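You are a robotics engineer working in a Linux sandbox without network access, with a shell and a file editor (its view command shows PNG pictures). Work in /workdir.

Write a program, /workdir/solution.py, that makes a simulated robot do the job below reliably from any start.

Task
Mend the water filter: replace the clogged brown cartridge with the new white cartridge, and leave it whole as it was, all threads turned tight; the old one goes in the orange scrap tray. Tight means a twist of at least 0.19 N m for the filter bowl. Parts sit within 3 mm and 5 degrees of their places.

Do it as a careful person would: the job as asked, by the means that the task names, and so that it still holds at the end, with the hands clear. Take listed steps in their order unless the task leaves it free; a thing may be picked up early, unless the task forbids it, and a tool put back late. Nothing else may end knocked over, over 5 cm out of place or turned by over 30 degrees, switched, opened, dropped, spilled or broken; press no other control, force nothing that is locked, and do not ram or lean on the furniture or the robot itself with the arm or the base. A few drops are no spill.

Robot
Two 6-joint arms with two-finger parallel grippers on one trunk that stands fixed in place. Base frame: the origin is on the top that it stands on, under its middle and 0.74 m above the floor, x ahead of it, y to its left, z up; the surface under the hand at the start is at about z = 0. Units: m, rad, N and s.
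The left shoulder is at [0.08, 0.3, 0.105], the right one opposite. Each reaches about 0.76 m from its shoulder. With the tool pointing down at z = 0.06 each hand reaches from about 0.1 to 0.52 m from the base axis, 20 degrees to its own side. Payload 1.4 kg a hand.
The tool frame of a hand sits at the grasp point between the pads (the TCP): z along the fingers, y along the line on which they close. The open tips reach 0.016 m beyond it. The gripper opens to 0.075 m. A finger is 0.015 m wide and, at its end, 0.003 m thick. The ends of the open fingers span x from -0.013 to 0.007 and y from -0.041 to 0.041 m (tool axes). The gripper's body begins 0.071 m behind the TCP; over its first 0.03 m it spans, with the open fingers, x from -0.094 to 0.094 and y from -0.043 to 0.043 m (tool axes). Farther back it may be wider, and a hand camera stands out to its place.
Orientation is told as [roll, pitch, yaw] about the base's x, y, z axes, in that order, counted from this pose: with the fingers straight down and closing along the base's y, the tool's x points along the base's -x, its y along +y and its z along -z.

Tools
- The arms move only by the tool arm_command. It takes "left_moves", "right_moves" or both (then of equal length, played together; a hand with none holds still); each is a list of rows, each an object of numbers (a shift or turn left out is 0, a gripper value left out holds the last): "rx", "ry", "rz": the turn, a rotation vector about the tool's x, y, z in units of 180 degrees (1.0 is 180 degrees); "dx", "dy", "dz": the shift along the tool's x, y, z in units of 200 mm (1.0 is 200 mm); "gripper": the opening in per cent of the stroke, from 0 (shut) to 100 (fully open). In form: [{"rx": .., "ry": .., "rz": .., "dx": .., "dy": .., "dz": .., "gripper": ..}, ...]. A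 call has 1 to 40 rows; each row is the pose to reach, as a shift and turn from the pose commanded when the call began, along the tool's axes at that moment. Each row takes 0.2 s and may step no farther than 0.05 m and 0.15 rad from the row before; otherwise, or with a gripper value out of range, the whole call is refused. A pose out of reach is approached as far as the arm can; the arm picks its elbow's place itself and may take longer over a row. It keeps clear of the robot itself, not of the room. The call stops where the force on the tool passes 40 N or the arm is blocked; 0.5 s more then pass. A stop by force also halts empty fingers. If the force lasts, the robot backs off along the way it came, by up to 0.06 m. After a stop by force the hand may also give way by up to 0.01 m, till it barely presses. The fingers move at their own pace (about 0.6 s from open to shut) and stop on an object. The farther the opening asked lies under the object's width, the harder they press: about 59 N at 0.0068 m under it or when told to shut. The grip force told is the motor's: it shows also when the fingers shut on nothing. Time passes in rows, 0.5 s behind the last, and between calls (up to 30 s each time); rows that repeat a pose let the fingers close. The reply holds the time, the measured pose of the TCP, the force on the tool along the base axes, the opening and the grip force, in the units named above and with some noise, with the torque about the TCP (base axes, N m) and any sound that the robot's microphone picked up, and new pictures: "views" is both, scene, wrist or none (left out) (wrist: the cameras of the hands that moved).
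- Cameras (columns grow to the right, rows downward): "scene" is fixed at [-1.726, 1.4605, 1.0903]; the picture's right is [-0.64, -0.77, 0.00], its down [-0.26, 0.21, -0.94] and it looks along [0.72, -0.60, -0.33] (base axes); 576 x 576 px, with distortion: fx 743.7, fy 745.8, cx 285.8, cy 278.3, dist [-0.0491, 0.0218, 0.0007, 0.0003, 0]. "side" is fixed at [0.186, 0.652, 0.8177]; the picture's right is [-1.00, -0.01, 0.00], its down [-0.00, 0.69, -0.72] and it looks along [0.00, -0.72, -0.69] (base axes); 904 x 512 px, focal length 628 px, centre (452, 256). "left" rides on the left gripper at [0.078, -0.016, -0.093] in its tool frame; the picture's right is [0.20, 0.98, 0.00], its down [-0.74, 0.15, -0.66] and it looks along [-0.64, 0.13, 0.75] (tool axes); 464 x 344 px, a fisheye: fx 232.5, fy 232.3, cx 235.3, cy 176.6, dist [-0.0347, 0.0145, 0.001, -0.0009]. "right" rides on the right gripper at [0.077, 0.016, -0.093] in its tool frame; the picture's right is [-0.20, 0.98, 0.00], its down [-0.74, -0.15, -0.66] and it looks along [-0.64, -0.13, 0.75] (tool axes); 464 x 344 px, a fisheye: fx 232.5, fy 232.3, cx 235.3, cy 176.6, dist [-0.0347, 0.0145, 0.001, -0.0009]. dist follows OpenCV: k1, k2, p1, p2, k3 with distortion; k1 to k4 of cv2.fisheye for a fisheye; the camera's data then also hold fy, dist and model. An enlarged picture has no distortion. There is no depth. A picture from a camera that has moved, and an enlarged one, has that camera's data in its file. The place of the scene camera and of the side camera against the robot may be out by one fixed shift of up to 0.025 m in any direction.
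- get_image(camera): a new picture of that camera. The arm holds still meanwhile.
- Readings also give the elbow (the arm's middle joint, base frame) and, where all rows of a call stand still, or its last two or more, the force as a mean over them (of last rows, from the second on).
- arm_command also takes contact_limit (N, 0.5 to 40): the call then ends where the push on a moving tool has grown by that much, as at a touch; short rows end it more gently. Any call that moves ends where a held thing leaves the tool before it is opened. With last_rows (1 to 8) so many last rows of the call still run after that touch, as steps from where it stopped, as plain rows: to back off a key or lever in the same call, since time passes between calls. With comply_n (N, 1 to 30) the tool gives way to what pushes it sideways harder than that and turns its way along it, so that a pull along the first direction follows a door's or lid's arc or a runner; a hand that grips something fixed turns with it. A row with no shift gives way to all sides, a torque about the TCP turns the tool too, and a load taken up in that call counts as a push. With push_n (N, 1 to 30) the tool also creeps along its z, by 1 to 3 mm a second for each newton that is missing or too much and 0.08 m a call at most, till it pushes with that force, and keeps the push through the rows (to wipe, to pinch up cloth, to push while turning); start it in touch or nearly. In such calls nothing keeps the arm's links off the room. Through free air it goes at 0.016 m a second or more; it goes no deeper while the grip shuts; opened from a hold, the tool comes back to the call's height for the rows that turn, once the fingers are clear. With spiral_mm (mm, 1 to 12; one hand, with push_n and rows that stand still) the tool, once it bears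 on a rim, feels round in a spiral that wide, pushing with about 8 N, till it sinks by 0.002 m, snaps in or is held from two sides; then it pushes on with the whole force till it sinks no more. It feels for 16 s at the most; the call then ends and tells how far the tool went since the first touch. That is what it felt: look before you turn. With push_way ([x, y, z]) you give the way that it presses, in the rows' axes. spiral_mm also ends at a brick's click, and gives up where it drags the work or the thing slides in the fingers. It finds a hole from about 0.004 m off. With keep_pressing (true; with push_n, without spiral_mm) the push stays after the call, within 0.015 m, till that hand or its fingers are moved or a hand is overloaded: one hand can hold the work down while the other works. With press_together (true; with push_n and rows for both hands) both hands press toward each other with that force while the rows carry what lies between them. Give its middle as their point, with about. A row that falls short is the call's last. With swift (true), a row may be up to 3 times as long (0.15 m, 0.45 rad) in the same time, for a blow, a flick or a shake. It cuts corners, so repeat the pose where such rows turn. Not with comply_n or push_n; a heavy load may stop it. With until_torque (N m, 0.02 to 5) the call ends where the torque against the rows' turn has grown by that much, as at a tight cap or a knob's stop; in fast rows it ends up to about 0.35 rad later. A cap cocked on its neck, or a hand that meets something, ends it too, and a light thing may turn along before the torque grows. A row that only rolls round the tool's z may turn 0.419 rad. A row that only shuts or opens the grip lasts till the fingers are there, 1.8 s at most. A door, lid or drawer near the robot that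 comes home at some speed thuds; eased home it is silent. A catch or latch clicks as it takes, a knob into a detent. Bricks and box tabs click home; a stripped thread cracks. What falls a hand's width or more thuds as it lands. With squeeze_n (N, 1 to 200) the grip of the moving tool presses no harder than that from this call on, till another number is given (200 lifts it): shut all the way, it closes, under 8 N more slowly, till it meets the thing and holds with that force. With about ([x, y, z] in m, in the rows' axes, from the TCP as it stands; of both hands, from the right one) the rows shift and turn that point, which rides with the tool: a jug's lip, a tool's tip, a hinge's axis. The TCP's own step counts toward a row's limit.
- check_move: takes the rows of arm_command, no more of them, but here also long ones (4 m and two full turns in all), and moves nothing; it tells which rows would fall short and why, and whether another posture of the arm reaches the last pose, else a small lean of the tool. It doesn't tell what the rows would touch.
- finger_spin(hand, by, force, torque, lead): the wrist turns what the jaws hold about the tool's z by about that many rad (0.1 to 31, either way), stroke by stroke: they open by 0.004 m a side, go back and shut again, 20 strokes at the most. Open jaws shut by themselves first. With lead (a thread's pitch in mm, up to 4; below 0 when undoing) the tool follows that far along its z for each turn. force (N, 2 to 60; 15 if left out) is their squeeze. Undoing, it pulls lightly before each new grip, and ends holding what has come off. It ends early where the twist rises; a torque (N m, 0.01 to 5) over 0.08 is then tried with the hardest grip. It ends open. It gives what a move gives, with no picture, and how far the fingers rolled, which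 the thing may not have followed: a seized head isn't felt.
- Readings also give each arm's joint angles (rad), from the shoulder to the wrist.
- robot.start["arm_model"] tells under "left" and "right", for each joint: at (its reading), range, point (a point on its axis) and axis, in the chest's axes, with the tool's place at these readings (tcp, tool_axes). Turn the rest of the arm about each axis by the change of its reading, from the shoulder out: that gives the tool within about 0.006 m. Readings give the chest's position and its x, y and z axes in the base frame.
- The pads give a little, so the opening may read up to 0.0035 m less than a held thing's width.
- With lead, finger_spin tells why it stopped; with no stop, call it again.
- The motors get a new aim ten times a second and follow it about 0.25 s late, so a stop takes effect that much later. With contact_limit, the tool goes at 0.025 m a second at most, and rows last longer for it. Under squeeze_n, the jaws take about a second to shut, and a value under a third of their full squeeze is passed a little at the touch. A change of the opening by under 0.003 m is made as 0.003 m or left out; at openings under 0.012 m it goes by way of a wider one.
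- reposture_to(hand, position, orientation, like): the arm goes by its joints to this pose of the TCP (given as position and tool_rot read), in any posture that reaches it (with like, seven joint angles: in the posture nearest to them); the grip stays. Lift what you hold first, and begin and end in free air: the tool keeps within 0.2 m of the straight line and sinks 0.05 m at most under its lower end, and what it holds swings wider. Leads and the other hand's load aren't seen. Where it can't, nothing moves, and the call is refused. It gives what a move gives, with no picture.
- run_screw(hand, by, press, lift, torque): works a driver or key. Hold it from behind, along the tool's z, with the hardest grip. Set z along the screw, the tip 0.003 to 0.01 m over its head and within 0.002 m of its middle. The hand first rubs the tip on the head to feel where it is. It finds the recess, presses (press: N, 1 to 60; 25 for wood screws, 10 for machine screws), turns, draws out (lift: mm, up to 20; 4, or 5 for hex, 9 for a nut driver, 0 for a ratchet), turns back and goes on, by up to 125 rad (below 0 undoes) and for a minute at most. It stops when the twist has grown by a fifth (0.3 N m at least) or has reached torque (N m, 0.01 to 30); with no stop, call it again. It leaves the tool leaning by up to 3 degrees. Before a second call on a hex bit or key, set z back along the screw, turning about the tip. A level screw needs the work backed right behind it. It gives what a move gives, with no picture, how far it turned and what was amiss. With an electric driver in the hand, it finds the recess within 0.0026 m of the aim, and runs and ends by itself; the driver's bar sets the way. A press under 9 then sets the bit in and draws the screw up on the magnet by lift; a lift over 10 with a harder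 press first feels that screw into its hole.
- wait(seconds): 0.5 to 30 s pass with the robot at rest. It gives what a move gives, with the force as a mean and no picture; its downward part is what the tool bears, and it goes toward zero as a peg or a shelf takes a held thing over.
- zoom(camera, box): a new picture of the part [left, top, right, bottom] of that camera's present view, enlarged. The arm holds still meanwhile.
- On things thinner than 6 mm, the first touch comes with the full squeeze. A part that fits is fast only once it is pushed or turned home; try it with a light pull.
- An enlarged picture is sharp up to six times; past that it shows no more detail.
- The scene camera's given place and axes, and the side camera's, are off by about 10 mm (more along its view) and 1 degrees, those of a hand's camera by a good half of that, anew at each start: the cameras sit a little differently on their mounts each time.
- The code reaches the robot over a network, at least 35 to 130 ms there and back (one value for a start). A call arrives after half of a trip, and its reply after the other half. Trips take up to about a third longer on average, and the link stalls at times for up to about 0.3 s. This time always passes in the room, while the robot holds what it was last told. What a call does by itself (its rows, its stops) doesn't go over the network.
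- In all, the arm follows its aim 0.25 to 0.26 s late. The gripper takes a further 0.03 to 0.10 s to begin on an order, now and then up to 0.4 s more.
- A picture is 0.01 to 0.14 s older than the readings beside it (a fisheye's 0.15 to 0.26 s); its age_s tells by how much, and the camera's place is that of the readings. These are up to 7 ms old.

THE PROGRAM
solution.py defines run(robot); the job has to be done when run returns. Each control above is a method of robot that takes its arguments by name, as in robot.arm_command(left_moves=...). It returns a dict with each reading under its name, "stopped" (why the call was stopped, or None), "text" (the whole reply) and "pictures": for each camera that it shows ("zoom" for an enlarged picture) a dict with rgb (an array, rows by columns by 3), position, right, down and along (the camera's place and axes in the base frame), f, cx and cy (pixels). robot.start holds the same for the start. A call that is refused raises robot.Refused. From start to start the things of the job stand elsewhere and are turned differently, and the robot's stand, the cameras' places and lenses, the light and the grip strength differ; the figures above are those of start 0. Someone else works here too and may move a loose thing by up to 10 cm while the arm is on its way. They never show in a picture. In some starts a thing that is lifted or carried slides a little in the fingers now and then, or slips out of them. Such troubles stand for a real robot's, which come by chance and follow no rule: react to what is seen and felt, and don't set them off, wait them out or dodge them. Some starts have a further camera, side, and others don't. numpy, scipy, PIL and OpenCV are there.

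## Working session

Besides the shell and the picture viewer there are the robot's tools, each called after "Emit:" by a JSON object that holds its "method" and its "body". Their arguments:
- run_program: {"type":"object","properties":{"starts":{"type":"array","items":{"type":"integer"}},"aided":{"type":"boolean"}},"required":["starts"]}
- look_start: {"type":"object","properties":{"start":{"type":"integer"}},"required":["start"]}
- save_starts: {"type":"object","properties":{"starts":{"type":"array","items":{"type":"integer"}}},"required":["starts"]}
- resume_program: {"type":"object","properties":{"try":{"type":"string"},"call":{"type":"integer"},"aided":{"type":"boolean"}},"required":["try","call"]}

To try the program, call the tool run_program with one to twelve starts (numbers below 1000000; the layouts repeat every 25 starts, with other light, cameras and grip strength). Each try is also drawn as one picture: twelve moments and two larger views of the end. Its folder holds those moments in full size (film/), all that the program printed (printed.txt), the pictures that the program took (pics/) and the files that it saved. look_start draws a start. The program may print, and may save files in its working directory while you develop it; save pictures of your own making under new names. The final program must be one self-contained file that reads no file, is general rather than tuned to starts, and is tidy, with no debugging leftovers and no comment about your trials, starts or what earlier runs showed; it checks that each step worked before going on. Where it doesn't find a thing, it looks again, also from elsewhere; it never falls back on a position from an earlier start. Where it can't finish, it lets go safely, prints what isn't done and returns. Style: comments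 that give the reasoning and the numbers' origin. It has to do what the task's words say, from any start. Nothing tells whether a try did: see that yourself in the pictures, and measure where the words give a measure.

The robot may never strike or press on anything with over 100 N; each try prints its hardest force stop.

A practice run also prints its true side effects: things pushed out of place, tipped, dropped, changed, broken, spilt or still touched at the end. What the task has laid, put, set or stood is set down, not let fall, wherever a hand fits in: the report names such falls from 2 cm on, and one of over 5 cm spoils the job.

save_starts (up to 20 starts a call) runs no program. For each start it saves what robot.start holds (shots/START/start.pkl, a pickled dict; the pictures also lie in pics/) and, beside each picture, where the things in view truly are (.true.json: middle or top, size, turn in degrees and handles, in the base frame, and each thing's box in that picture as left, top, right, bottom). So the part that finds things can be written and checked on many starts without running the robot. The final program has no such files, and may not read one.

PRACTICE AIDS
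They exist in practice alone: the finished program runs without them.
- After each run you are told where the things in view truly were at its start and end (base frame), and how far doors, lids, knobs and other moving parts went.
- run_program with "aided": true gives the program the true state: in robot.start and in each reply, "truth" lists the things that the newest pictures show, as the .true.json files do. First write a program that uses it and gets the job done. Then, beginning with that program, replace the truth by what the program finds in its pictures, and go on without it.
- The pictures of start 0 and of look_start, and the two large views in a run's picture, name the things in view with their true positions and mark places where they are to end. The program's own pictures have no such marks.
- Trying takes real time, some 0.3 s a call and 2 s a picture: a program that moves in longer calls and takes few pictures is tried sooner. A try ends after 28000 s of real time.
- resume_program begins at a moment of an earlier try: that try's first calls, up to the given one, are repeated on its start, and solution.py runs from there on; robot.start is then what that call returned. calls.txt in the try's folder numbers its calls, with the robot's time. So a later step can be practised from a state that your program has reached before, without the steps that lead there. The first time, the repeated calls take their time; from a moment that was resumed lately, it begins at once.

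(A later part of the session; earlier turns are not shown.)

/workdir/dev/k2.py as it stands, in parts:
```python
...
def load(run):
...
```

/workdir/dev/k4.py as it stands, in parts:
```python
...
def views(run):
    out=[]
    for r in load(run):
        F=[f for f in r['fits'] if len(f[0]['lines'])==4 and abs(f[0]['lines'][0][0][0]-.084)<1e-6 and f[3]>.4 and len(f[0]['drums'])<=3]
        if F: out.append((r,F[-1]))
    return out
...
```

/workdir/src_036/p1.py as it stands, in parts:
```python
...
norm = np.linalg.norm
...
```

```bash
cd /workdir; cat src/p8.py
```

```text
    # ---------------------------------------------------------- handling

    def rest(self, arm):
        if len(arm.line(arm.rest, 0.005)) > 1:
            arm.travel(arm.rest)

    def steer(self, arm, thing, seen, goal, tolerance):
        """Moves the hand until a picture shows it at goal(seen). Returns the thing's pose as last seen."""
        def miss():
            point, (p, R) = arm.held.pose[0] if arm.held else PINCH, goal(seen)
            off = (p - arm.pose[0] + (R - arm.pose[1]) @ point) @ seen[1]
            return np.hypot(norm(off * [1, 1, 0.3 if arm.held else 1]), 0.02 * norm(rotvec(R @ arm.pose[1].T)))

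        for _ in range(8):
            if miss() < tolerance:
                break
            arm.glide(goal(seen))
            seen = self.sight(arm, thing, seen)
        if miss() > tolerance + (0.0015 if arm.held and BOWL not in arm.held.parts else 0.003):
            raise Trouble(f"the {arm.side} hand stays {miss():.4f} m off its place at the {thing.name}")
        return seen

    def sight(self, arm, thing, seen):
        view = self.look(arm, thing)
        if arm.held:
            self.measure_load(view)
        return self.follow(view, thing, seen)

    def close_in(self, arm, pile, seen, slot, back):
        """From that far back, brings the open fingers round a pile until it is at slot in tool axes."""
        R = arm.aim[1]
        for left in [back] + [stage for stage in (0.05, 0.02, 0) if stage < back - 0.02]:
            seen = self.steer(arm, pile, seen, lambda at: backed(mated(slot, at, R), left), 0.0015 + 0.05 * left)
            arm.way_out = backed(arm.aim, back - left)
        return seen

    def approach(self, arm, pile, level, hold, yaw, back):
        """Sets the open hand for a hold on the parts from that level up. Returns the pile's pose as seen."""
        self.rest(arm.other)
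        arm.grip(FULL_OPENING)
        goal = shifted(grasp(hold, yaw), pile.pose[0] + level * UP)
        arm.travel(backed(goal, back))
        seen = self.find(arm, pile, np.clip(arm.clearance(*goal, pile, FULL_OPENING), ENOUGH, 0.025))
        return self.close_in(arm, pile, seen, raised(inverse(grasp(hold, 0)), -level), back)

    def clasp(self, arm, width, squeeze):
        """The pads give by up to 0.0035, and the knob is 0.003 wider across its corners."""
        arm.grip(0, squeeze)
        if not -0.005 < arm.gap - width < 0.004:
            raise Trouble(f"the {arm.side} fingers shut to {arm.gap:.4f} m where {width:.4f} m was due")

    def withdraw(self, arm, opening=FULL_OPENING):
        """Takes the strain off the wrist, so that it doesn't spring, then opens and draws back."""
        arm.play([arm.pose])
        arm.grip(opening)
        arm.held = None
        arm.back_out()

    def take(self, pile, parts, arm, hold, yaw):
        """Grips parts, lifts them clear of their pile, and sees what has come up."""
        level, back, lift = pile.level(parts[0]), stand_off(parts, hold), lift_of(parts, pile)
        seen = self.approach(arm, pile, level, hold, yaw, back)
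        self.clasp(arm, 2 * Pile(parts).reach, SQUEEZE)
        seen = self.sight(arm, pile, seen)
        start, whole = arm.pose, compose(inverse(arm.pose), seen)
        heights = np.linspace(0, lift, int(lift / 0.028) + 1)[1:]  # the bowl has only 0.003 to spare round the stack
        arm.nudge(shifted(start, heights[0] * seen[1][:, 2]), 0.004)
        risen = arm.pose[0][2] - start[0][2]
        slipped = arm.misses(Pile(parts))
        load = parts if slipped else risen > 0.7 * heights[0] and self.parting(self.look(arm, pile), pile, parts, seen, whole)
        if not load:
            self.lower(arm, risen)
            self.screwed = pile is self.filter and parts[0] is BOWL
            raise Trouble(f"the {parts[0].name} didn't come up")
        lifted = pile.level(load[0])
        arm.held, arm.way_out = Pile(load, raised(whole, lifted)), shifted(start, lift * seen[1][:, 2])
        arm.hold, arm.stance = Hold(hold.height + level - lifted, hold.tilt), yawed(-yaw) @ seen[1]
        del pile.parts[-len(load):]
        if pile.parts:
            self.place(pile, pile.pose)
        else:
            self.forget(pile)
        if slipped:
            raise Trouble(f"the {parts[0].name} slipped out")
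        for height in heights[:-1]:
            seen = self.centre(arm, pile, seen, lifted + height, start[1], 0.002)
        if len(heights) > 1:
            arm.glide(shifted(arm.pose, heights[0] * seen[1][:, 2]))
        arm.way_out = None

    def parting(self, view, pile, parts, seen, whole):
        """What came up and sits well in the hand: the parts meant, a mesh without its cartridge, or None."""
        def fit(some, pose, spread):
            return view.fit(Pile(some).shape(), pose, spread, Pile(some).pivot) if some else Sight(pose, 0, 0)

        screens, choices = view.screens, [(evidence(fit(pile.parts, seen, likely(0.002, 0.015))), None)]
        for load in [parts] + [[LOWER_MESH]] * (parts[1:] == [LOWER_MESH]):
            view.screens = screens
            came = fit(load, compose(view.tool, raised(whole, pile.level(load[0]))), likely(0.002, 0.015))
            view.screens = screens + [(Pile(load).screen(), came.pose)]
            stayed = fit(pile.parts[:-len(load)], seen, likely(0.005, 0.08))
            choices.append((evidence(came, stayed), load if came.match > 0.55 else None))
        return max(choices, key=lambda choice: choice[0])[1]

    def centre(self, arm, pile, seen, height, R, tolerance):
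        """Brings the load's underside onto a pile's axis at that height."""
        return self.steer(arm, pile, seen, lambda at: mated(arm.held.pose, raised(at, height), R), tolerance)

    def hover(self, arm, place, yaw):
        """Carries the load until its underside is at place."""
        self.rest(arm.other)
        arm.travel(mated(arm.underside(), (place, yawed(yaw) @ arm.stance), leaning(yaw, arm.hold.tilt)))

    def lower(self, arm, depth):
        """Goes down until the load stands, and returns how far that was.

        Then the reading no longer follows, or the force rises. In free air the lag changes by under 0.005.
        """
        heights, forces, lag = [arm.pose[0][2]], [arm.force[2]], arm.pose[0] - arm.aim[0]
        while heights[0] - heights[-1] < depth and norm(arm.pose[0] - arm.aim[0] - lag) < 0.007:
            stopped = arm.play([shifted(arm.aim, -0.0025 * UP)])
            heights.append(arm.pose[0][2])
            forces.append(arm.force[2])
            if stopped:
                raise Trouble(f"the {arm.side} hand was stopped on its way down: {stopped}")
            if len(heights) > 3 and (heights[-4] - heights[-1] < 0.0025 or forces[-1] > np.median(forces[:-1]) + 7):
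                break
        return heights[0] - heights[-1]

    def set_aside(self, arm):
        """Stands the load on the table. That works by feel, so also with a load that has slid out of sight."""
        pile = arm.held
        place, yaw = self.free_place(arm, pile.parts, arm.hold)
        self.hover(arm, place + 0.045 * UP, yaw)
        self.measure_load(self.look(arm), needed=False)
        above = mated(arm.underside(), (place + 0.045 * UP, yawed(yaw) @ arm.stance), arm.aim[1])
        arm.glide(shifted(above, -0.01 * UP))
        depth = self.lower(arm, 0.06)
        self.measure_load(self.look(arm), needed=False)
        foot = compose(arm.pose, arm.underside())[0]
        # The readings are up to 0.025 out, or more if place after place seems too high.
        if depth >= 0.06 or foot[2] > 0.025 + 0.01 * self.failures:
            self.places = self.places[norm((self.places - place)[:, :2], axis=1) > 0.07]
            arm.glide(above)
            raise Trouble(f"the place meant for the {pile.name} isn't bare table")
        self.piles.append(pile)
        self.room_to_press *= 0.5 if pile.parts == [WHITE] else 1  # it won't get much better than this
        self.place(pile, (foot * [1, 1, 0], LEVEL))
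        arm.way_out = backed(arm.pose, stand_off(pile.parts, arm.hold))
        self.withdraw(arm)
        self.find(arm, pile)

    def scrap(self, arm, yaw):
        self.hover(arm, self.tray.pose[0] + 0.055 * UP, yaw)
        seen, arm.way_out = self.find(arm, self.tray), arm.aim
        for height in (0.055, self.tray.floor + 0.015):
            arm.glide(mated(arm.underside(), raised(seen, height), arm.aim[1]))
            seen = self.sight(arm, self.tray, seen)
        if not 0.005 < self.lower(arm, 0.03) < 0.03:
            raise Trouble("the tray's floor isn't where it was seen")
        arm.way_out = backed(arm.pose, 0.06)
        self.withdraw(arm, 0.066)  # the tray is only 0.11 wide

    def stack(self, arm, target, yaw):
        """Puts the load on a pile: centres it over the spigot by sight, lowers it and sees that it is home."""
        parts = arm.held.parts
        level, lift = Pile(target.parts + parts).level(parts[0]), lift_of(parts, target)
        # A hand that tilts far has its camera near the bowl's rim, and sees the stack only from further back.
        back = np.interp(arm.hold.tilt, [30 * DEG, 45 * DEG], [0, 0.07]) * heading(yaw) * (BOWL in parts)
        self.hover(arm, target.pose[0] + (level + lift) * UP - back, yaw)
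        R, seen = arm.aim[1], self.find(arm, target)
        seen, arm.way_out = self.centre(arm, target, seen, level + lift, R, 0.003), arm.aim
        # A step down can overshoot by a fifth of its length, so the last before the spigot is short.
        for height in np.linspace(lift, 0.021, int(lift / 0.027) + 1)[1:]:
            seen = self.centre(arm, target, seen, level + height, R, 0.002)
        seen = self.centre(arm, target, seen, level + 0.012, R, 0.001)
        for _ in range(4):
            arm.nudge(mated(arm.held.pose, raised(seen, level - 0.0015), R), 0.002)
            if parts == [LOWER_MESH]:  # it hides its cartridge, so the depth has to tell; the next lift tries the fit
                self.press(arm, -seen[1][:, 2])
            else:
                seen = self.sight(arm, target, seen)
            offset = compose(inverse(raised(seen, level)), compose(arm.pose, arm.held.pose))[0]
            say('OFFSET', mm(offset))
            if offset[2] < SPIGOT / 2 and (parts == [LOWER_MESH] or norm(offset[:2]) < 0.003):
                break
            arm.glide(shifted(arm.pose, (0.012 - offset[2]) * seen[1][:, 2]))
            seen = self.centre(arm, target, self.sight(arm, target, seen), level + 0.012, R, 0.0006)
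        else:
            raise Trouble(f"the {parts[0].name} doesn't go home on the {target.name}")
        target.parts += parts
        self.place(target, target.pose)
        arm.way_out = backed(arm.pose, stand_off(parts, arm.hold))
        self.withdraw(arm)
        self.find(arm, target)

    def press(self, arm, way):
        """A push fit takes up to 25 N. The reading may be 5 N out, and a step adds up to 5 N."""
        arm.grip(0, 200)
        for _ in range(25):
            if arm.play([shifted(arm.aim, 0.0015 * way)]) or -arm.force @ way > 30:
                arm.play([arm.pose])
                return
        raise Trouble("the mesh meets nothing to press on")

    def pull_apart(self, arm):
        """The other hand takes the brown cartridge from below, and the two pull it off the mesh."""
        other, (middle, yaw) = arm.other, meeting(arm)
        self.rest(other)
        arm.travel(mated(arm.held.pose, (middle + 0.015 * heading(yaw), -leaning(yaw, 90 * DEG)), leaning(yaw, 90 * DEG + STRAIGHT)))
        self.measure_load(self.look(arm))
        pair = Pile(arm.held.parts, compose(arm.pose, arm.held.pose))
        slot = compose(inverse(grasp(FROM_BELOW, 0)), UPSIDE_DOWN)
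        other.grip(FULL_OPENING)
        other.travel(backed(mated(slot, pair.pose, leaning(yaw + np.pi, 90 * DEG + STRAIGHT)), 0.075))
        other.way_out = other.aim
        view = self.look(other)
        # Two arms' errors add up here.
        sights = [view.fit(pair.shape(), shifted(pair.pose, by), likely(0.012, 0.06), pair.pivot)
                  for by in np.vstack([np.zeros(3), 0.015 * LEVEL, -0.015 * LEVEL])]
        sight = max(sights, key=lambda sight: sight.match)
        if sight.match < pair.least_match:
            raise Trouble("the brown cartridge can't be made out from the other hand")
        seen = self.close_in(other, pair, sight.pose, slot, 0.075)
        self.clasp(other, 2 * BROWN.radius, 200)
        arm.grip(0, 200)
        slot = compose(inverse(other.pose), self.sight(other, pair, seen))
        ways = {arm: arm.pose[1] @ arm.held.pose[1][:, 2], other: -other.pose[1] @ slot[1][:, 2]}
        starts = {hand: hand.pose for hand in ways}
        play({hand: [shifted(hand.aim, way * pull) for pull in np.linspace(0.002, 0.03, 15)] for hand, way in ways.items()})
        play({hand: [hand.pose] for hand in ways})  # with the strain off, the readings tell how far the parts are apart
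        parted = sum((hand.pose[0] - starts[hand][0]) @ way for hand, way in ways.items())
        if parted < 2 * SPIGOT or min(arm.gap, other.gap) < 0.045:
            raise Trouble("the brown cartridge didn't come off the mesh")
        other.held, other.hold, other.stance, other.way_out = Pile([BROWN], slot), FROM_BELOW, LEVEL, None
        arm.held = Pile([LOWER_MESH], raised(arm.held.pose, BROWN.height))
        arm.hold = Hold(arm.hold.height - BROWN.height, STRAIGHT)
        for hand in ways:
            hand.grip(0, SQUEEZE)
        play({hand: hand.line(shifted(hand.aim, 0.03 * way)) for hand, way in ways.items()})
        for hand in ways:
            self.measure_load(self.look(hand))

    # --------------------------------------------------------- the thread

    def strokes(self, way):
        """Works the knob like a ratchet, counter-clockwise (way 1) or clockwise (-1).

        Each time that the knob is freshly gripped, yields the arm, the filter as seen and the angle to turn by.
        """
        arm, hold, yaw, angle = ratchet(self.arms, self.filter)
        seen = self.approach(arm, self.filter, self.filter.level(BOWL), hold, yaw + angle * (way < 0), 0.06)
        R, self.drift = arm.aim[1], np.zeros(3)
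        while True:
            self.clasp(arm, KNOB, SQUEEZE)
            start, loose = arm.aim, self.filter.loose
            yield arm, seen, way * angle
            arm.play([arm.pose])
            arm.grip(KNOB + 0.02)
            axis = seen[1][:, 2]
            start = shifted(start, (self.filter.loose - loose) * axis)
            back = arc(arm.aim, seen, rotvec(start[1] @ arm.aim[1].T) @ axis, 0.12)
            # The way back is 0.004 higher, or the open tips would drag the cap along.
            arm.play([shifted(pose, 0.004 * axis) for pose in bent(back, start[0] - back[-1][0])] + [start])
            arm.way_out = backed(start, 0.06)
            slot = raised(inverse(grasp(hold, 0)), -self.filter.level(BOWL))
            seen = self.steer(arm, self.filter, self.sight(arm, self.filter, seen), lambda at: mated(slot, at, R), 0.003)

    def turn(self, arm, seen, angle, step, **options):
        """One stroke, along the thread. Returns whether it was stopped, and how far it went.

        Where the knob pulls the hand off its arc, the next stroke allows for that: a strained thread binds.
        """
        R, strain, axis = arm.pose[1], arm.pose[0] - arm.aim[0], seen[1][:, 2]
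        poses = bent(arc(arm.aim, seen, angle, step), PITCH * angle / (2 * np.pi) * axis + self.drift)
        stopped = arm.play(poses[1:], **options)
        if not stopped:
            self.drift = (self.drift + 0.7 * (arm.pose[0] - arm.aim[0] - strain)).clip(-0.008, 0.008)
        turned = rotvec(arm.pose[1] @ R.T) @ axis
        self.filter.loose = np.clip(self.filter.loose + PITCH * turned / (2 * np.pi), 0, THREAD)
        arm.way_out = backed(arm.pose, 0.06)
        return stopped, abs(turned)

    def lifts(self, arm, seen):
        """A light pull: a bowl in its thread rises by under 0.002, a free one by nearly all of it."""
        arm.play([arm.pose])
        aim, start = arm.aim, arm.pose[0]
        arm.play(arm.line(shifted(arm.pose, 0.007 * seen[1][:, 2]), 0.004))
        rise = (arm.pose[0] - start) @ seen[1][:, 2]
        arm.play(arm.line(aim, 0.004))
        return rise > 0.0035

    def unscrew(self):
        total, free = 0.0, 0
        for arm, seen, angle in self.strokes(1):
            total += self.turn(arm, seen, angle, 0.12)[1]
            free = free + 1 if self.filter.loose > 0.85 * THREAD and self.lifts(arm, seen) else 0
            if free == 2:
                break
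            if total > 12 * np.pi:
                raise Trouble("the bowl doesn't come off its thread")
        self.screwed = False
        self.withdraw(arm)

    def twist(self, arm, seen):
        """Winds up the wrist in small steps. Returns the greatest twist that the bowl stands still against."""
        greatest = 0.0
        for _ in range(10):
            arm.play(arc(arm.aim, seen, -2 * DEG, 1)[-1:] * 3)
            greatest = max(greatest, (arm.torque + np.cross(arm.pose[0] - seen[0], arm.force)) @ seen[1][:, 2])
            if greatest > TIGHT:
                break
        return greatest

    def tighten(self):
        self.screwed, total = True, 0.0
        for arm, seen, angle in self.strokes(-1):
            arm.play([shifted(arm.aim, -0.002 * seen[1][:, 2])])  # a light push starts the thread
            stopped, turned = self.turn(arm, seen, angle, 0.06, until_torque=0.3)
            total += turned
            if stopped and turned < 20 * DEG and self.twist(arm, seen) > TIGHT:
                break
            if total > 12 * np.pi:
                raise Trouble("the bowl doesn't come tight")
        self.withdraw(arm)
        if self.filter.loose > THREAD / 2:
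            self.unscrew()
            raise Trouble("the bowl binds before the end of its thread")

    # ----------------------------------------------------------- mishaps

    def recover(self):
        """After a failed step: takes the hands out of their work, and notes what they have lost."""
        for arm in sorted(self.arms, key=lambda arm: bool(arm.held)):
            if arm.held and arm.misses(arm.held):
                self.lose(arm)
            elif arm.way_out and arm.held:
                arm.back_out()
            elif arm.way_out:
                self.withdraw(arm)

    def lose(self, arm):
        """The load has slipped out. It is astray, unless a picture shows it on the pile that it was just over."""
        lost, arm.held, foot = arm.held, None, compose(arm.pose, arm.held.pose)[0]
        under = [pile for pile in self.piles if norm((foot - seat_on(pile, lost.parts)) * [1, 1, 0.15]) < 0.04]
        self.mislay(lost, foot)
        arm.way_out = backed(arm.pose, 0.06 if under or arm.way_out else 0)
        self.withdraw(arm)
        for pile in under[:1]:
            view = self.look(arm, pile)
            if evidence(first_sight(view, Pile(pile.parts + lost.parts, pile.pose))) > evidence(first_sight(view, pile)):
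                self.forget(lost)
                pile.parts += lost.parts
                self.place(pile, pile.pose)

    def work(self):
        """Goes from step to step. A thing that has moved calls for a new plan; a failure also for a new way."""
        for _ in range(MAX_STEPS):
            try:
                self.recover()
                while self.astray:
                    self.seek(min(self.astray, key=lambda thing: thing.name))
                if self.step():
                    return
                self.failures = self.replans = 0
            except Moved as trouble:
                self.replans += 1
                if self.replans > MAX_REPLANS:
                    raise
                print(f"Planning anew: {trouble}.")
            except (Trouble, self.robot.Refused) as trouble:
                self.failures += 1
                if self.failures > MAX_FAILURES:
                    raise
                print(f"Trying again: {trouble}.")
                for arm in self.arms:
                    arm.failed.append(arm.joints(arm.pose))
        raise Trouble("the job takes too many steps")

    def clear_hands(self):
        """Sets down whatever is still held, and takes the hands away."""
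        for arm in self.arms * 3:
            try:
                self.recover()
                if arm.held:
                    self.set_aside(arm)
                self.rest(arm)
            except (Trouble, self.robot.Refused) as trouble:
                print(f"The {arm.side} hand isn't clear yet: {trouble}.")

    def undone(self):
        at_hand = [part for pile in self.piles + [arm.held for arm in self.arms if arm.held] for part in pile.parts]
        missing = [part.name for part in MENDED if part not in self.filter.parts]
        return (["the brown cartridge isn't in the tray"] * (BROWN in at_hand)
                + [f"the filter lacks the {', '.join(missing)}"] * bool(missing) + ["the bowl isn't tight"] * (not missing))


def run(robot):
    job = Job(robot)
    try:
        job.survey()
        job.work()
        brown = "slipped out and wasn't seen again, so it may not be in" if job.vanished else "is in"
        print(f"The filter is whole and tight. The brown cartridge {brown} the tray.")
    except (Trouble, robot.Refused) as trouble:
        print(f"Not done, since {trouble}: {'; '.join(job.undone())}.")
    job.clear_hands()
```

```bash
cd /workdir; cat src/dev0.py dev/ed.py dev/q5.py dev/q6.py; cat dev/o.sh dev/l.sh dev/f.py
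```

```text
# DEV ONLY
import pickle, time, os, traceback, glob
np.set_printoptions(precision=1, suppress=True, linewidth=250)
PARTS={p.name:p for p in CLOGGED+[WHITE]}
class D: n=0; t=0; views=[]; out=None; truth=None; depth=0
def say(*a):
    D.out=D.out or open('dev.txt','w'); print('%4d %6.1f'%(D.n,D.t),' '*D.depth,*a,file=D.out,flush=True)
def mm(v): return '['+' '.join('%.1f'%(x*1000) for x in v)+']'
def dg(v): return '['+' '.join('%.1f'%(x/DEG) for x in v)+']'
def tstr(T,keys=None):
    return ' '.join('%s(%d %d %d t%d%s)'%(t['name'].replace('clogged ','').replace('filter ','').replace('orange scrap ','')[:4],*np.round(np.array(t['centre'])*1000),t['tilt'],' y%d'%t['yaw'] if 'bowl' in t['name'] else '') for t in sorted([t for t in T if 'centre' in t and 'leaflet' not in t['name']],key=lambda t:t['centre'][2]))
class Proxy:
    def __init__(s,r): s.r=r; s.start=r.start; s.Refused=r.Refused
    def __getattr__(s,name):
        def f(**kw):
            D.n+=1; r=getattr(s.r,name)(**kw); D.t=r.get('t',D.t); D.last=r
            if 'truth' in r: D.truth=r['truth']
            if name=='check_move' and 'every row is in reach' not in r['text']: say('CHECK',r['text'][:300].replace('\n',' '))
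            if name=='arm_command':
                extra=[l for l in r['text'].split('\n') if not any(l.startswith(k) for k in('t:','left_','right_','chest','left joints allow','right joints allow','stops so far'))]
                if extra or r['stopped']: say('NOTE',r['stopped'],extra)
            return r
        return f
_play=play
def play(moves, gripper=None, **options):
    r=_play(moves,gripper,**options)
    for a in moves: say('.',a.side[0],'n%d'%len(moves[a]),'' if gripper is None else 'g%d'%gripper,*options.values(),'p',mm(a.pose[0]),'aim-p',mm(a.aim[0]-a.pose[0]),dg(rotvec(a.aim[1]@a.pose[1].T)),'F',a.force,'T',mm(a.torque),'gap %.1f'%(a.gap*1000),*['Y%d/%d'%(t['yaw'],t['centre'][2]*1000) for t in D.truth or [] if 'bowl' in t['name'] and 'centre' in t])
    return r
_fit=View.fit
def fit(s,shape,pose,spread,*a,**k):
    r=_fit(s,shape,pose,spread,*a,**k)
    if hasattr(s,'rec'):
        s.rec['fits'].append((vars(shape),pose,r.pose,r.match,r.length,[(vars(x),p) for x,p in s.screens],spread,a,k))
        if not D.quiet: say('fit %.2f L%.2f'%(r.match,r.length),'at',mm(r.pose[0]),'moved',mm(r.pose[0]-pose[0]),'lean',dg(r.pose[1][:2,2]),'<-',traceback.extract_stack()[-2].name)
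    return r
View.fit=fit; D.quiet=False
_look=Job.look
def look(s,arm,at=None):
    v=_look(s,arm,at); pic=dict(D.last['pictures'][arm.side])
    v.rec=dict(n=D.n,side=arm.side,pic=pic,gap=arm.gap,camera=arm.camera,given=arm.given_camera,tint=arm.table_tint,fits=[],truth=D.last.get('truth')); D.views.append(v.rec)
    if D.last.get('truth') and not D.quiet: say('LOOK',arm.side[0],tstr(D.last['truth']))
    return v
Job.look=look
def desc(x):
    if isinstance(x,Arm): return x.side
    if isinstance(x,(Pile,Tray)): return x.name
    if isinstance(x,Hold): return 'h%.3f/t%d'%(x.height,round(x.tilt/DEG))
    if isinstance(x,list): return '+'.join(p.name[:3] for p in x)
    if isinstance(x,float): return '%.4f'%x
    if isinstance(x,Part): return x.name
    return ''
def traced(name):
    g=getattr(Job,name)
    def f(s,*a):
        say('>',name,*[desc(x) for x in a]); D.depth+=1; q=D.quiet; D.quiet=q or name in('survey','seek')
        try: r=g(s,*a)
        except Trouble as e: say('! TROUBLE',e); raise
        finally: D.depth-=1; D.quiet=q
        if name in('parting','lower','lifts','twist'): say('<',name,desc(r) or r)
        return r
    setattr(Job,name,f)
for _n in 'survey seek lose take set_aside scrap stack pull_apart unscrew tighten recover parting lower lifts press twist withdraw close_in centre'.split(): traced(_n)
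def pstate(p): return p and dict(vars(p),parts=[x.name for x in p.parts])
def pload(d):
    if not d: return None
    p=Pile([]); vars(p).update(d); p.parts=[PARTS[n] for n in d['parts']]; return p
SKIP=('astray','base','robot','room','arms','filter','tray','leaflet','piles','other','held','hold')
_step=Job.step
def step(s):
    st=dict(n=D.n,start=s.robot.start,piles=[pstate(p) for p in s.piles],tray=s.tray.pose,leaflet=s.leaflet.pose,job={k:v for k,v in vars(s).items() if k not in SKIP},
            arms=[(pstate(a.held),a.hold and tuple(a.hold),{k:v for k,v in vars(a).items() if k not in SKIP}) for a in s.arms])
    pickle.dump(st,open('state_%d.pkl'%D.n,'wb')); say('STEP',[desc(p.parts) for p in s.piles],[a.held and desc(a.held.parts) for a in s.arms])
    if STOP_AT and STOP_AT(s): raise SystemExit
    return _step(s)
Job.step=step; STOP_AT=None
_run=run
def run(robot):
    r=Proxy(robot); t0=time.time()
    if robot.start.get('t',0)>1:
        st=pickle.load(open(open('/workdir/resume.txt').read().strip(),'rb')); D.n=st['n']; r.start=st['start']
        def survey(s):
            s.piles=[pload(p) for p in st['piles']]; s.filter=s.piles[0]; s.tray.pose=st['tray']; s.leaflet.pose=st['leaflet']; vars(s).update(st['job'])
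            for a,(h,hold,v) in zip(s.arms,st['arms']): vars(a).update(v); a.held=pload(h); a.hold=hold and Hold(*hold)
            for th in (s.tray,s.leaflet,*s.piles): s.place(th,th.pose)
            s.room['wall']=wall_behind(s.filter.pose,s.leaflet.pose)
        Job.survey=survey
    try: _run(r)
    except SystemExit: pass
    except Exception: say(traceback.format_exc()); print(traceback.format_exc()[-600:])
    finally: pickle.dump(D.views,open('views.pkl','wb')); say('END real %.0f cpu %.0f'%(time.time()-t0,time.process_time()))
def sub(f,a,b,n=1):
    s=open('/workdir/src/'+f).read(); assert s.count(a)>=1,(f,a); open('/workdir/src/'+f,'w').write(s.replace(a,b) if n==0 else s.replace(a,b,n))
def func(f,name,text,indent='    '):
    """replace def name up to the next thing at the same or lower indent"""
    import re
    s=open('/workdir/src/'+f).read(); m=re.search(r'^%sdef %s\(.*?(?=\n\n+(?:%s)?\S|\Z)'%(indent,name,indent),s,re.S|re.M); assert m,name
    tail=s[m.end():]; open('/workdir/src/'+f,'w').write(s[:m.start()]+text.strip('\n')+(tail if tail else '\n'))
# multi-start first sights on logged views
exec(open('/workdir/dev/v.py').read().split("if __name__")[0])
out=[]
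for d in sorted(sum((glob.glob(f'/workdir/runs/{r}_*') for r in sys.argv[2:]),[]))[int(sys.argv[1])::2]:
    for r in pickle.load(open(d+'/views.pkl','rb')):
        for i,f in enumerate(r['fits']):
            if f[6].shape==(6,6) and abs(f[6][0,0]-.012)<1e-9 and abs(f[6][2,2]-.007)<1e-9:
                v=mkview(r); v.screens=[(Shape(**s),p) for s,p in f[5]]; sh=Shape(**f[0]); pose=f[1]; res=[]
                for by in np.vstack([np.zeros(3),.018*LEVEL,-.018*LEVEL]):
                    st=shifted(pose,by); s=v.fit(sh,st,f[6],compose(inverse(st),v.tool)[0]); res.append(s)
                kind='tray' if sh.lines else ('F' if sh.sides else 'p')+('B' if any(abs(x[0]-.0176)<1e-6 for x in sh.rings) else '')+str(len(sh.drums))
                out.append(dict(run=d[14:],n=r['n'],i=i,kind=kind,start=pose,res=[tuple(s) for s in res],held=bool(i and r['gap']<.072)))
pickle.dump(out,open(f'/tmp/q5_{sys.argv[1]}.pkl','wb'))
import pickle,numpy as np,collections
np.set_printoptions(precision=1,suppress=True,linewidth=200)
O=sum((pickle.load(open(f'/tmp/q5_{k}.pkl','rb')) for k in(0,1)),[]); print(len(O)); S=collections.defaultdict(list)
for o in O:
    R=o['res']; e=[(m-.45)*L for p,m,L in R]; b=int(np.argmax(e)); top=np.array([0,0,.05])
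    P=[p[0]+p[1]@top for p,m,L in R]; d=np.linalg.norm(P[b]-P[0]); S[o['kind']].append((R[0][1],R[b][1]))
    if d>.006 and R[b][1]>.45: print(o['run'],o['n'],o['kind'],'first %.2f L%.2f'%R[0][1:],'best#%d %.2f L%.2f'%(b,*R[b][1:]),'diff',(P[b]-P[0])*1000,'from start',(R[b][0][0]-o['start'][0])*1000,'agree',sum(np.linalg.norm(p-P[b])<.005 for p in P))
for k,v in sorted(S.items()): v=np.array(v); print(k,len(v),np.percentile(v[:,0],[0,2,10,50]).round(2).tolist(),np.percentile(v[:,1],[0,2,10,50]).round(2).tolist())
#!/bin/sh
# overview of troubles
for d in /workdir/runs/$1*; do echo "== $(basename $d) $(tail -1 $d/dev.txt | sed 's/  */ /g')"; grep -E "TROUBLE|CHECK|NOTE|< twist|Traceback" $d/dev.txt | grep -v "torque grew\|hardest press of base, trunk or arm so far: [0-9]* N'\]$" | sed 's/  */ /g' | uniq | cut -c1-${2:-190} | head -${3:-14}; done
#!/bin/sh
# l.sh run from to
awk -v a=$2 -v b=$3 '$1>=a && $1<=b' /workdir/runs/$1*/dev.txt | grep -v 'NOTE None \["[a-z]* joints allow[^"]*"\]$' | sed 's/  */ /g' | cut -c1-${4:-200}
# end views of tries: f.py run start...
exec(open('/workdir/dev/off.py').read()); import cv2
ims=[]
for s in sys.argv[2:] or sorted(d.split('start')[1] for d in glob.glob(f'/workdir/runs/{sys.argv[1]}_*')):
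    f=sorted(glob.glob(f'/workdir/runs/{sys.argv[1]}_start{s}/film/*.png'))[-1]; im=np.array(Image.open(f).convert('RGB')); h,w=im.shape[:2]
    im=up(im,460/h); cv2.putText(im,s,(5,24),0,.8,(255,0,0),2); ims.append(im)
sheet(ims,4 if len(ims)>4 else len(ims))
```

```bash
cd /workdir; cat > dev/q8.py <<'E'
# pull_apart multi-start statistics from logs
import pickle,glob,sys,numpy as np
sys.path.insert(0,'/workdir')
np.set_printoptions(precision=1,suppress=True,linewidth=200)
for d in sorted(sum((glob.glob(f'/workdir/runs/{r}_*') for r in sys.argv[1:]),[])):
    try: V=pickle.load(open(d+'/views.pkl','rb'))
    except Exception as e: print(d,e); continue
    for r in V:
        F=[f for f in r['fits'] if f[6].shape==(6,6) and abs(f[6][0,0]-.012)<1e-9 and abs(f[6][2,2]-.012)<1e-9]
        if len(F)==7:
            m=[f[3] for f in F]; e=[(f[3]-.45)*f[4] for f in F]; bm,be=np.argmax(m),np.argmax(e)
            print(d[14:],r['n'],'first %.2f'%m[0],'best %.2f'%m[bm],'ev %.2f'%m[be],'d(first,best) %.1f'%(1000*np.linalg.norm(F[0][2][0]-F[bm][2][0])),'d(ev,best) %.1f'%(1000*np.linalg.norm(F[be][2][0]-F[bm][2][0])),'from start',(F[bm][2][0]-F[0][1][0])*1000)
E
python3 dev/q8.py 032 035 036; grep -h OFFSET runs/036*/dev.txt | awk '{print $4,$5,$6,$7}' | tr '\n' ' ' | fold -w 200
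```

```text
032_start41 457 first 0.33 best 0.74 ev 0.74 d(first,best) 20.5 d(ev,best) 0.0 from start [ 21.1   9.5 -18.4]
032_start44 444 first 0.70 best 0.73 ev 0.73 d(first,best) 0.1 d(ev,best) 0.0 from start [-10.9  -3.8   0.9]
032_start51 286 first 0.73 best 0.73 ev 0.73 d(first,best) 0.0 d(ev,best) 0.0 from start [-5.5 -6.  -3.9]
032_start74 474 first 0.69 best 0.72 ev 0.72 d(first,best) 0.1 d(ev,best) 0.0 from start [ 3.7  8.3 -2.4]
032_start75 455 first 0.77 best 0.77 ev 0.77 d(first,best) 0.0 d(ev,best) 0.0 from start [ 5.9  8.1 -1. ]
032_start81 340 first 0.69 best 0.71 ev 0.71 d(first,best) 0.1 d(ev,best) 0.0 from start [ 8.1  6.2 -8.1]
032_start82 395 first 0.71 best 0.76 ev 0.76 d(first,best) 0.3 d(ev,best) 0.0 from start [-4.2  0.7 -7.8]
032_start89 397 first 0.75 best 0.77 ev 0.77 d(first,best) 0.0 d(ev,best) 0.0 from start [-7.8  1.   2.1]
032_start93 360 first 0.78 best 0.79 ev 0.79 d(first,best) 0.2 d(ev,best) 0.0 from start [ 4.7 -2.8  4.8]
032_start94 478 first 0.69 best 0.75 ev 0.75 d(first,best) 1.2 d(ev,best) 0.0 from start [-15.8  -0.8  -1.3]
035_start128 445 first 0.72 best 0.75 ev 0.75 d(first,best) 0.4 d(ev,best) 0.0 from start [ 18.9   4.2 -23.7]
035_start130 399 first 0.69 best 0.70 ev 0.70 d(first,best) 0.2 d(ev,best) 0.0 from start [8.  5.1 8.1]
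035_start132 406 first 0.75 best 0.77 ev 0.77 d(first,best) 0.1 d(ev,best) 0.0 from start [-6.9  0.1 -9. ]
035_start134 376 first 0.74 best 0.74 ev 0.74 d(first,best) 0.0 d(ev,best) 0.0 from start [ 2.4 -1.1  7. ]
035_start136 355 first 0.75 best 0.75 ev 0.75 d(first,best) 0.0 d(ev,best) 0.0 from start [-1.2  2.  -6.6]
035_start138 303 first 0.69 best 0.70 ev 0.70 d(first,best) 0.1 d(ev,best) 0.0 from start [13.  -0.8 -7.9]
035_start140 368 first 0.34 best 0.75 ev 0.75 d(first,best) 20.5 d(ev,best) 0.0 from start [15.3  7.3 -9.4]
035_start141 455 first 0.75 best 0.75 ev 0.75 d(first,best) 0.0 d(ev,best) 0.0 from start [ 21.    7.8 -18.8]
035_start142 396 first 0.76 best 0.76 ev 0.76 d(first,best) 0.0 d(ev,best) 0.0 from start [-2.6  3.8 -7.4]
035_start144 439 first 0.70 best 0.73 ev 0.73 d(first,best) 0.2 d(ev,best) 0.0 from start [-10.1  -2.1   0.2]
035_start67 398 first 0.74 best 0.75 ev 0.75 d(first,best) 0.1 d(ev,best) 0.0 from start [-3.4  3.7 -7.7]
035_start78 477 first 0.67 best 0.68 ev 0.68 d(first,best) 0.0 d(ev,best) 0.0 from start [ 19.4   2.4 -26.5]
036_start150 458 first 0.70 best 0.70 ev 0.70 d(first,best) 0.2 d(ev,best) 0.0 from start [ 3.9  8.1 -2. ]
036_start151 275 first 0.63 best 0.71 ev 0.71 d(first,best) 0.7 d(ev,best) 0.0 from start [ -2.3  -6.6 -10.1]
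036_start152 265 first 0.73 best 0.75 ev 0.75 d(first,best) 0.0 d(ev,best) 0.0 from start [-4.8  1.5  4.3]
036_start154 340 first 0.71 best 0.72 ev 0.72 d(first,best) 0.2 d(ev,best) 0.0 from start [ -0.9   2.7 -13.5]
036_start156 277 first 0.72 best 0.74 ev 0.74 d(first,best) 0.1 d(ev,best) 0.0 from start [ 9.4  8.6 -9.6]
036_start158 293 first 0.73 best 0.73 ev 0.73 d(first,best) 0.0 d(ev,best) 0.0 from start [-4.5  1.7 -7.9]
036_start160 341 first 0.71 best 0.72 ev 0.72 d(first,best) 0.0 d(ev,best) 0.0 from start [  0.6  -0.1 -16.6]
036_start162 293 first 0.72 best 0.72 ev 0.72 d(first,best) 0.0 d(ev,best) 0.0 from start [-1.8  2.5 -2.8]
036_start164 447 first 0.75 best 0.79 ev 0.79 d(first,best) 0.2 d(ev,best) 0.0 from start [-10.   -1.6   4.1]
036_start168 324 first 0.74 best 0.74 ev 0.74 d(first,best) 0.0 d(ev,best) 0.0 from start [ 4.2 -4.   3.3]
036_start170 402 first 0.75 best 0.77 ev 0.77 d(first,best) 0.3 d(ev,best) 0.0 from start [-4.1  5.   2.1]
036_start171 406 first 0.75 best 0.77 ev 0.77 d(first,best) 0.1 d(ev,best) 0.0 from start [-1.   4.  -5.3]
[0.8 0.6 -3.8]  [0.5 -0.3 0.9]  [0.3 0.2 -0.4]  [-0.0 -0.3 -0.3]  [-0.3 -1.8 -2.6]  [-0.3 -0.5 1.4]  [-0.4 0.1 0.6]  [-0.4 1.4 1.5]  [0.3 -2.1 -4.4]  [0.4 1.7 -1.1]  [0.9 1.3 -0.7]  [1.8 1.5 0.3]  [-0
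.8 0.5 -4.0]  [-0.1 -0.1 0.3]  [1.1 -0.8 1.2]  [0.5 -0.3 -0.4]  [-1.0 -0.9 -5.3]  [0.1 0.2 0.0]  [0.4 0.5 -0.7]  [-0.8 -0.2 -0.6]  [0.6 0.1 -4.6]  [0.3 -0.0 -1.1]  [-0.3 0.3 0.5]  [1.3 -0.7 0.3]  [0.9
 -0.7 -5.8]  [-0.1 0.4 -1.4]  [-1.3 0.4 0.5]  [-0.8 0.7 -0.6]  [0.2 -0.1 -5.7]  [0.0 -0.1 0.5]  [0.8 0.4 0.9]  [-2.1 -0.1 -0.5]  [0.3 0.2 -4.0]  [-0.0 -0.6 -0.2]  [-0.4 -0.2 0.6]  [-1.6 -0.7 2.6]  [-0
.4 -0.8 -4.3]  [0.9 -2.1 -4.3]  [-0.6 -0.3 -0.5]  [-0.5 -0.6 -0.6]  [-1.4 0.8 -2.4]  [-0.4 1.1 -0.4]  [-1.4 0.1 -0.3]  [1.2 -0.1 0.5]  [-0.6 -0.0 -4.1]  [0.2 -0.5 0.7]  [-0.2 -1.1 0.2]  [1.3 -0.1 -0.8
]  
```

```bash
cd /workdir; cat dev/q4.py; python3 dev/q4.py 032 035 036
```

```text
import glob,re,sys,numpy as np
def P(l): return np.array(re.search(r' p \[(.*?)\]',l).group(1).split(),float)
for f in sorted(sum((glob.glob(f'/workdir/runs/{r}_*/dev.txt') for r in sys.argv[1:]),[])):
    L=[re.sub(' +',' ',l) for l in open(f) if 'NOTE' not in l]; bowl=False
    for i,l in enumerate(L):
        if 'STEP' in l: bowl="'bow'" in l.split('] [')[1]
        if 'OFFSET' in l and bowl:
            mv=[x for x in L[:i] if re.search(r' \. [lr] ',x)][-1]; nx=[x for x in L[i:i+14] if re.search(r' \. [lr] ',x)]
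            fs=[x for x in L[i:i+14] if 'first_sight' in x or '<- find' in x]
            print(f[14:-8],l.split()[0],l.split('OFFSET')[1].strip(),'|',re.search(r'aim-p.*gap',mv).group(0)[:-4],'| relax',(P(nx[0])-P(mv)).round(1),'open',(P(nx[1])-P(nx[0])).round(1),re.findall(r'Y\S+',mv+nx[1]+nx[2]),fs and fs[0].split()[3])
032_start41 638 [-0.9 -0.6 0.9] | aim-p [0.6 1.3 -2.3] [0.2 0.1 0.6] F [ 1. -1.4 -0.6] T [190.0 30.0 -60.0] | relax [-0.3 -0.3  0.3] open [ 0.2  0.4 -0.2] [] 0.50
032_start44 658 [-0.4 -0.3 1.9] | aim-p [2.5 -0.4 -3.9] [-0.1 0.0 -1.1] F [-0.2 -1.6 0.5] T [-60.0 30.0 30.0] | relax [-0.2 -0.3  0.9] open [0.3 1.8 1.6] ['Y-37/115', 'Y-37/113', 'Y-37/113'] 0.57
032_start51 535 [0.9 0.5 -1.0] | aim-p [-0.1 1.8 -2.3] [0.8 0.2 -0.1] F [-0.2 -1.8 9. ] T [210.0 340.0 80.0] | relax [ 0.1 -0.3  0.5] open [ 0.2 -0.1  0. ] ['Y-167/113', 'Y-167/113', 'Y-167/113'] 0.75
032_start74 654 [-1.0 0.4 -0.5] | aim-p [0.7 0.9 -1.1] [0.1 -0.2 0.2] F [-2.6 -2.4 5.9] T [-220.0 -260.0 -140.0] | relax [-0.6  0.2  0.5] open [0.6 0.6 0.7] ['Y-157/113', 'Y-157/113', 'Y-157/113'] 0.71
032_start75 655 [-0.1 0.6 -0.1] | aim-p [0.9 0.2 -1.7] [-0.2 -0.6 -0.0] F [1.2 1.9 4.1] T [230.0 370.0 -230.0] | relax [-0.1 -0.2  0.3] open [ 0.3 -2.   3.6] ['Y-88/113', 'Y-88/113', 'Y-88/113'] 0.75
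032_start81 535 [-0.8 -0.9 -0.7] | aim-p [-0.2 -1.0 -0.9] [-0.2 0.1 -0.5] F [0.2 0.7 7.1] T [250.0 140.0 -40.0] | relax [1.1 0.6 0.5] open [ 0.  -0.4 -0.1] ['Y-21/113', 'Y-21/113', 'Y-21/113'] 0.63
032_start82 634 [-0.9 -0.4 -0.8] | aim-p [1.9 -1.3 -1.0] [-0.0 -0.7 0.1] F [ 1. -0.3 4.9] T [80.0 100.0 -30.0] | relax [-0.5 -0.1  0.2] open [-0.5 -1.7  0.7] ['Y-39/113', 'Y-39/113', 'Y-39/113'] 0.53
032_start89 618 [0.4 0.6 1.0] | aim-p [-0.5 -1.0 -3.0] [0.1 -0.0 -0.6] F [-0.7 6.5 -1. ] T [80.0 10.0 30.0] | relax [ 0.9 -0.3  2.1] open [-0.3 -0.1  0.5] [] 0.65
032_start93 564 [-0.5 -0.7 -0.8] | aim-p [1.5 -0.8 -0.7] [-0.2 -0.8 -0.2] F [-0.1 2.5 2.6] T [-140.0 280.0 -30.0] | relax [0.5 0.1 0.3] open [ 0.6 -1.   0.6] ['Y-80/113', 'Y-80/113', 'Y-80/113'] 0.71
032_start94 679 [1.0 0.3 0.7] | aim-p [-1.8 -0.2 -2.6] [0.6 0.0 0.5] F [ 0.1 -2.5 3.8] T [-210.0 -30.0 -100.0] | relax [-1.   0.5  0.7] open [0.2 0.9 0.9] ['Y-67/113', 'Y-67/113', 'Y-67/113'] 0.65
035_start130 589 [-1.2 0.2 -0.9] | aim-p [1.9 0.2 -1.5] [0.2 0.4 -0.6] F [-2.7 2.2 2. ] T [-330.0 -310.0 -80.0] | relax [-1.   0.5  0.4] open [0.  1.6 0.8] ['Y-87/113', 'Y-87/113', 'Y-87/113'] 0.71
035_start132 619 [-0.4 -0.5 -0.8] | aim-p [0.5 -3.3 0.2] [-1.0 0.2 -0.2] F [-0.7 2.2 3.8] T [30.0 -10.0 20.0] | relax [-0.4  0.   0.1] open [0.2 0.  0.3] ['Y-65/113', 'Y-65/113', 'Y-65/113'] 0.67
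035_start134 570 [1.3 -0.6 0.0] | aim-p [-1.6 -0.2 -2.6] [0.1 0.2 0.3] F [ 0. -0.7 4.7] T [-240.0 -100.0 -40.0] | relax [-0.2  0.3  0.6] open [-0.2  1.1  1.5] [] 0.69
035_start136 552 [0.6 -0.5 -0.4] | aim-p [-1.8 0.8 -0.4] [0.5 0.0 0.5] F [-3.1 -1.9 7.1] T [-300.0 -160.0 -240.0] | relax [0.2 0.2 0. ] open [1.5 2.3 1.6] [] 0.64
035_start138 507 [-0.6 -0.5 -0.4] | aim-p [-0.1 -0.4 -0.8] [-0.1 0.0 0.9] F [ 2.5 -0.7 4.5] T [250.0 330.0 -250.0] | relax [ 0.  -0.2 -0.1] open [ 0.3 -0.6 -0.2] ['Y90/113', 'Y90/113', 'Y90/113'] 0.61
035_start140 561 [-0.6 0.6 -0.4] | aim-p [-0.3 0.8 -1.6] [0.1 -0.3 0.5] F [-1.8 -0.7 5.5] T [-170.0 -150.0 -250.0] | relax [-0.1  0.2  0.3] open [0.2 1.5 1.3] [] 0.68
035_start141 652 [0.9 0.2 -0.7] | aim-p [0.8 -1.8 -1.9] [-0.7 0.3 0.6] F [-2.2 -0.3 8.7] T [360.0 -310.0 -10.0] | relax [0.1 0.  0.4] open [-0.4  0.   0. ] ['Y-72/113', 'Y-72/113', 'Y-72/113'] 0.55
035_start142 575 [0.3 -0.3 -0.6] | aim-p [0.4 -2.5 -0.9] [-0.5 0.2 -0.5] F [-1. -1.9 5. ] T [250.0 -260.0 90.0] | relax [-0.7 -0.1 -0.1] open [ 1.3 -0.4  1.1] ['Y-20/113', 'Y-20/113', 'Y-20/113'] 0.70
035_start144 646 [-0.0 0.1 0.1] | aim-p [0.3 0.7 -2.2] [0.1 0.4 -0.6] F [ 0.4 -1.9 4. ] T [-240.0 -20.0 80.0] | relax [1.  0.1 0.6] open [0.  1.2 1.3] ['Y-56/113', 'Y-56/113', 'Y-56/113'] 0.64
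035_start67 570 [0.5 0.4 -0.7] | aim-p [-0.5 -2.0 -1.7] [-0.4 0.2 0.4] F [-0.2 0.7 5.7] T [240.0 30.0 -30.0] | relax [-0.9 -0.5  0.4] open [ 0.5 -0.4  0.7] [] 0.70
035_start78 689 [0.5 -0.1 0.2] | aim-p [-0.2 -1.3 -1.5] [0.2 0.4 -0.5] F [0.1 0.5 3.7] T [-220.0 40.0 30.0] | relax [0.1 0.  0. ] open [0.6 2.  1. ] [] 0.69
036_start150 689 [-0.0 -0.3 -0.3] | aim-p [-1.0 -1.4 -1.9] [-0.4 0.5 0.0] F [-0.2 1.9 8. ] T [200.0 40.0 -50.0] | relax [0.3 0.2 0.5] open [ 0.5 -0.9  0.6] ['Y-63/113', 'Y-63/113', 'Y-63/113'] 0.68
036_start151 493 [-0.4 1.4 1.5] | aim-p [0.4 -0.4 -2.0] [-0.7 -0.2 0.3] F [0.6 0.7 1.3] T [10.0 60.0 -10.0] | relax [ 0.6 -0.1  0.9] open [0.6 0.5 0.6] ['Y-61/115', 'Y-61/113', 'Y-61/113'] 0.78
036_start152 457 [1.8 1.5 0.3] | aim-p [-0.0 -0.7 -0.6] [-0.4 -0.2 -0.3] F [0.9 0.2 0.8] T [30.0 80.0 40.0] | relax [ 0.1 -0.6  0.2] open [1.3 0.4 0.9] [] 0.80
036_start154 523 [0.5 -0.3 -0.4] | aim-p [-0.6 1.2 -1.5] [0.4 -0.1 0.4] F [-0.8 -3.8 9.6] T [-250.0 190.0 -20.0] | relax [-0.4  0.1  0.5] open [0.5 1.8 1. ] ['Y-33/113', 'Y-33/113', 'Y-33/113'] 0.77
036_start156 492 [-0.8 -0.2 -0.6] | aim-p [-0.8 -3.0 -3.7] [-0.1 0.7 -0.3] F [-2. -1.1 6.7] T [-430.0 -240.0 -150.0] | relax [0.3 0.2 0.3] open [-1.2  0.4  0.1] ['Y172/113', 'Y172/113', 'Y172/113'] 0.64
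036_start158 502 [1.3 -0.7 0.3] | aim-p [-2.0 -0.1 -1.3] [-0.1 0.6 -0.2] F [1.2 1.8 1.2] T [-190.0 60.0 10.0] | relax [0.5 0.  0.3] open [ 0.6 -0.3 -0.3] ['Y14/113', 'Y14/113', 'Y14/113'] 0.76
036_start160 560 [-0.8 0.7 -0.6] | aim-p [0.1 -0.5 -2.6] [-0.2 0.3 -0.5] F [ 0.1 -0.8 3.2] T [-150.0 90.0 20.0] | relax [0.3 0.1 0.5] open [0.3 1.3 0.7] ['Y94/113', 'Y94/113', 'Y94/113'] 0.75
036_start162 519 [-2.1 -0.1 -0.5] | aim-p [0.1 -0.1 -2.0] [-0.0 -0.3 0.2] F [0.1 2.1 4.1] T [-180.0 -70.0 -240.0] | relax [-0.3  0.2  0.5] open [-0.1  0.   0.1] ['Y17/113', 'Y17/113', 'Y17/113'] 0.73
036_start164 641 [-1.6 -0.7 2.6] | aim-p [-0.7 -0.3 -3.2] [0.3 -0.2 -0.1] F [-0.5 1.7 3. ] T [190.0 50.0 40.0] | relax [ 1.3 -0.3  0.9] open [-0.3 -2.7  2.1] [] 0.38
036_start168 523 [-0.5 -0.6 -0.6] | aim-p [-1.1 -2.4 -0.9] [-0.5 0.3 -0.6] F [-1.2 2.7 10.2] T [220.0 60.0 -10.0] | relax [0.3 0.1 0.4] open [ 0.5 -1.  -0.2] [] 0.74
036_start170 604 [1.2 -0.1 0.5] | aim-p [1.8 2.7 -2.1] [0.7 0.3 -0.6] F [-0.7 -6.4 7.4] T [-190.0 -400.0 -110.0] | relax [-0.5  0.   0.8] open [0.  1.9 1.8] [] 0.63
036_start171 639 [1.3 -0.1 -0.8] | aim-p [-1.4 0.8 -1.4] [0.0 0.2 0.6] F [-1.8 -1. 1.2] T [-310.0 -270.0 -270.0] | relax [ 0.2 -0.2  0.4] open [0.  0.5 0.4] ['Y-82/113', 'Y-82/113', 'Y-82/113'] 0.69
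```

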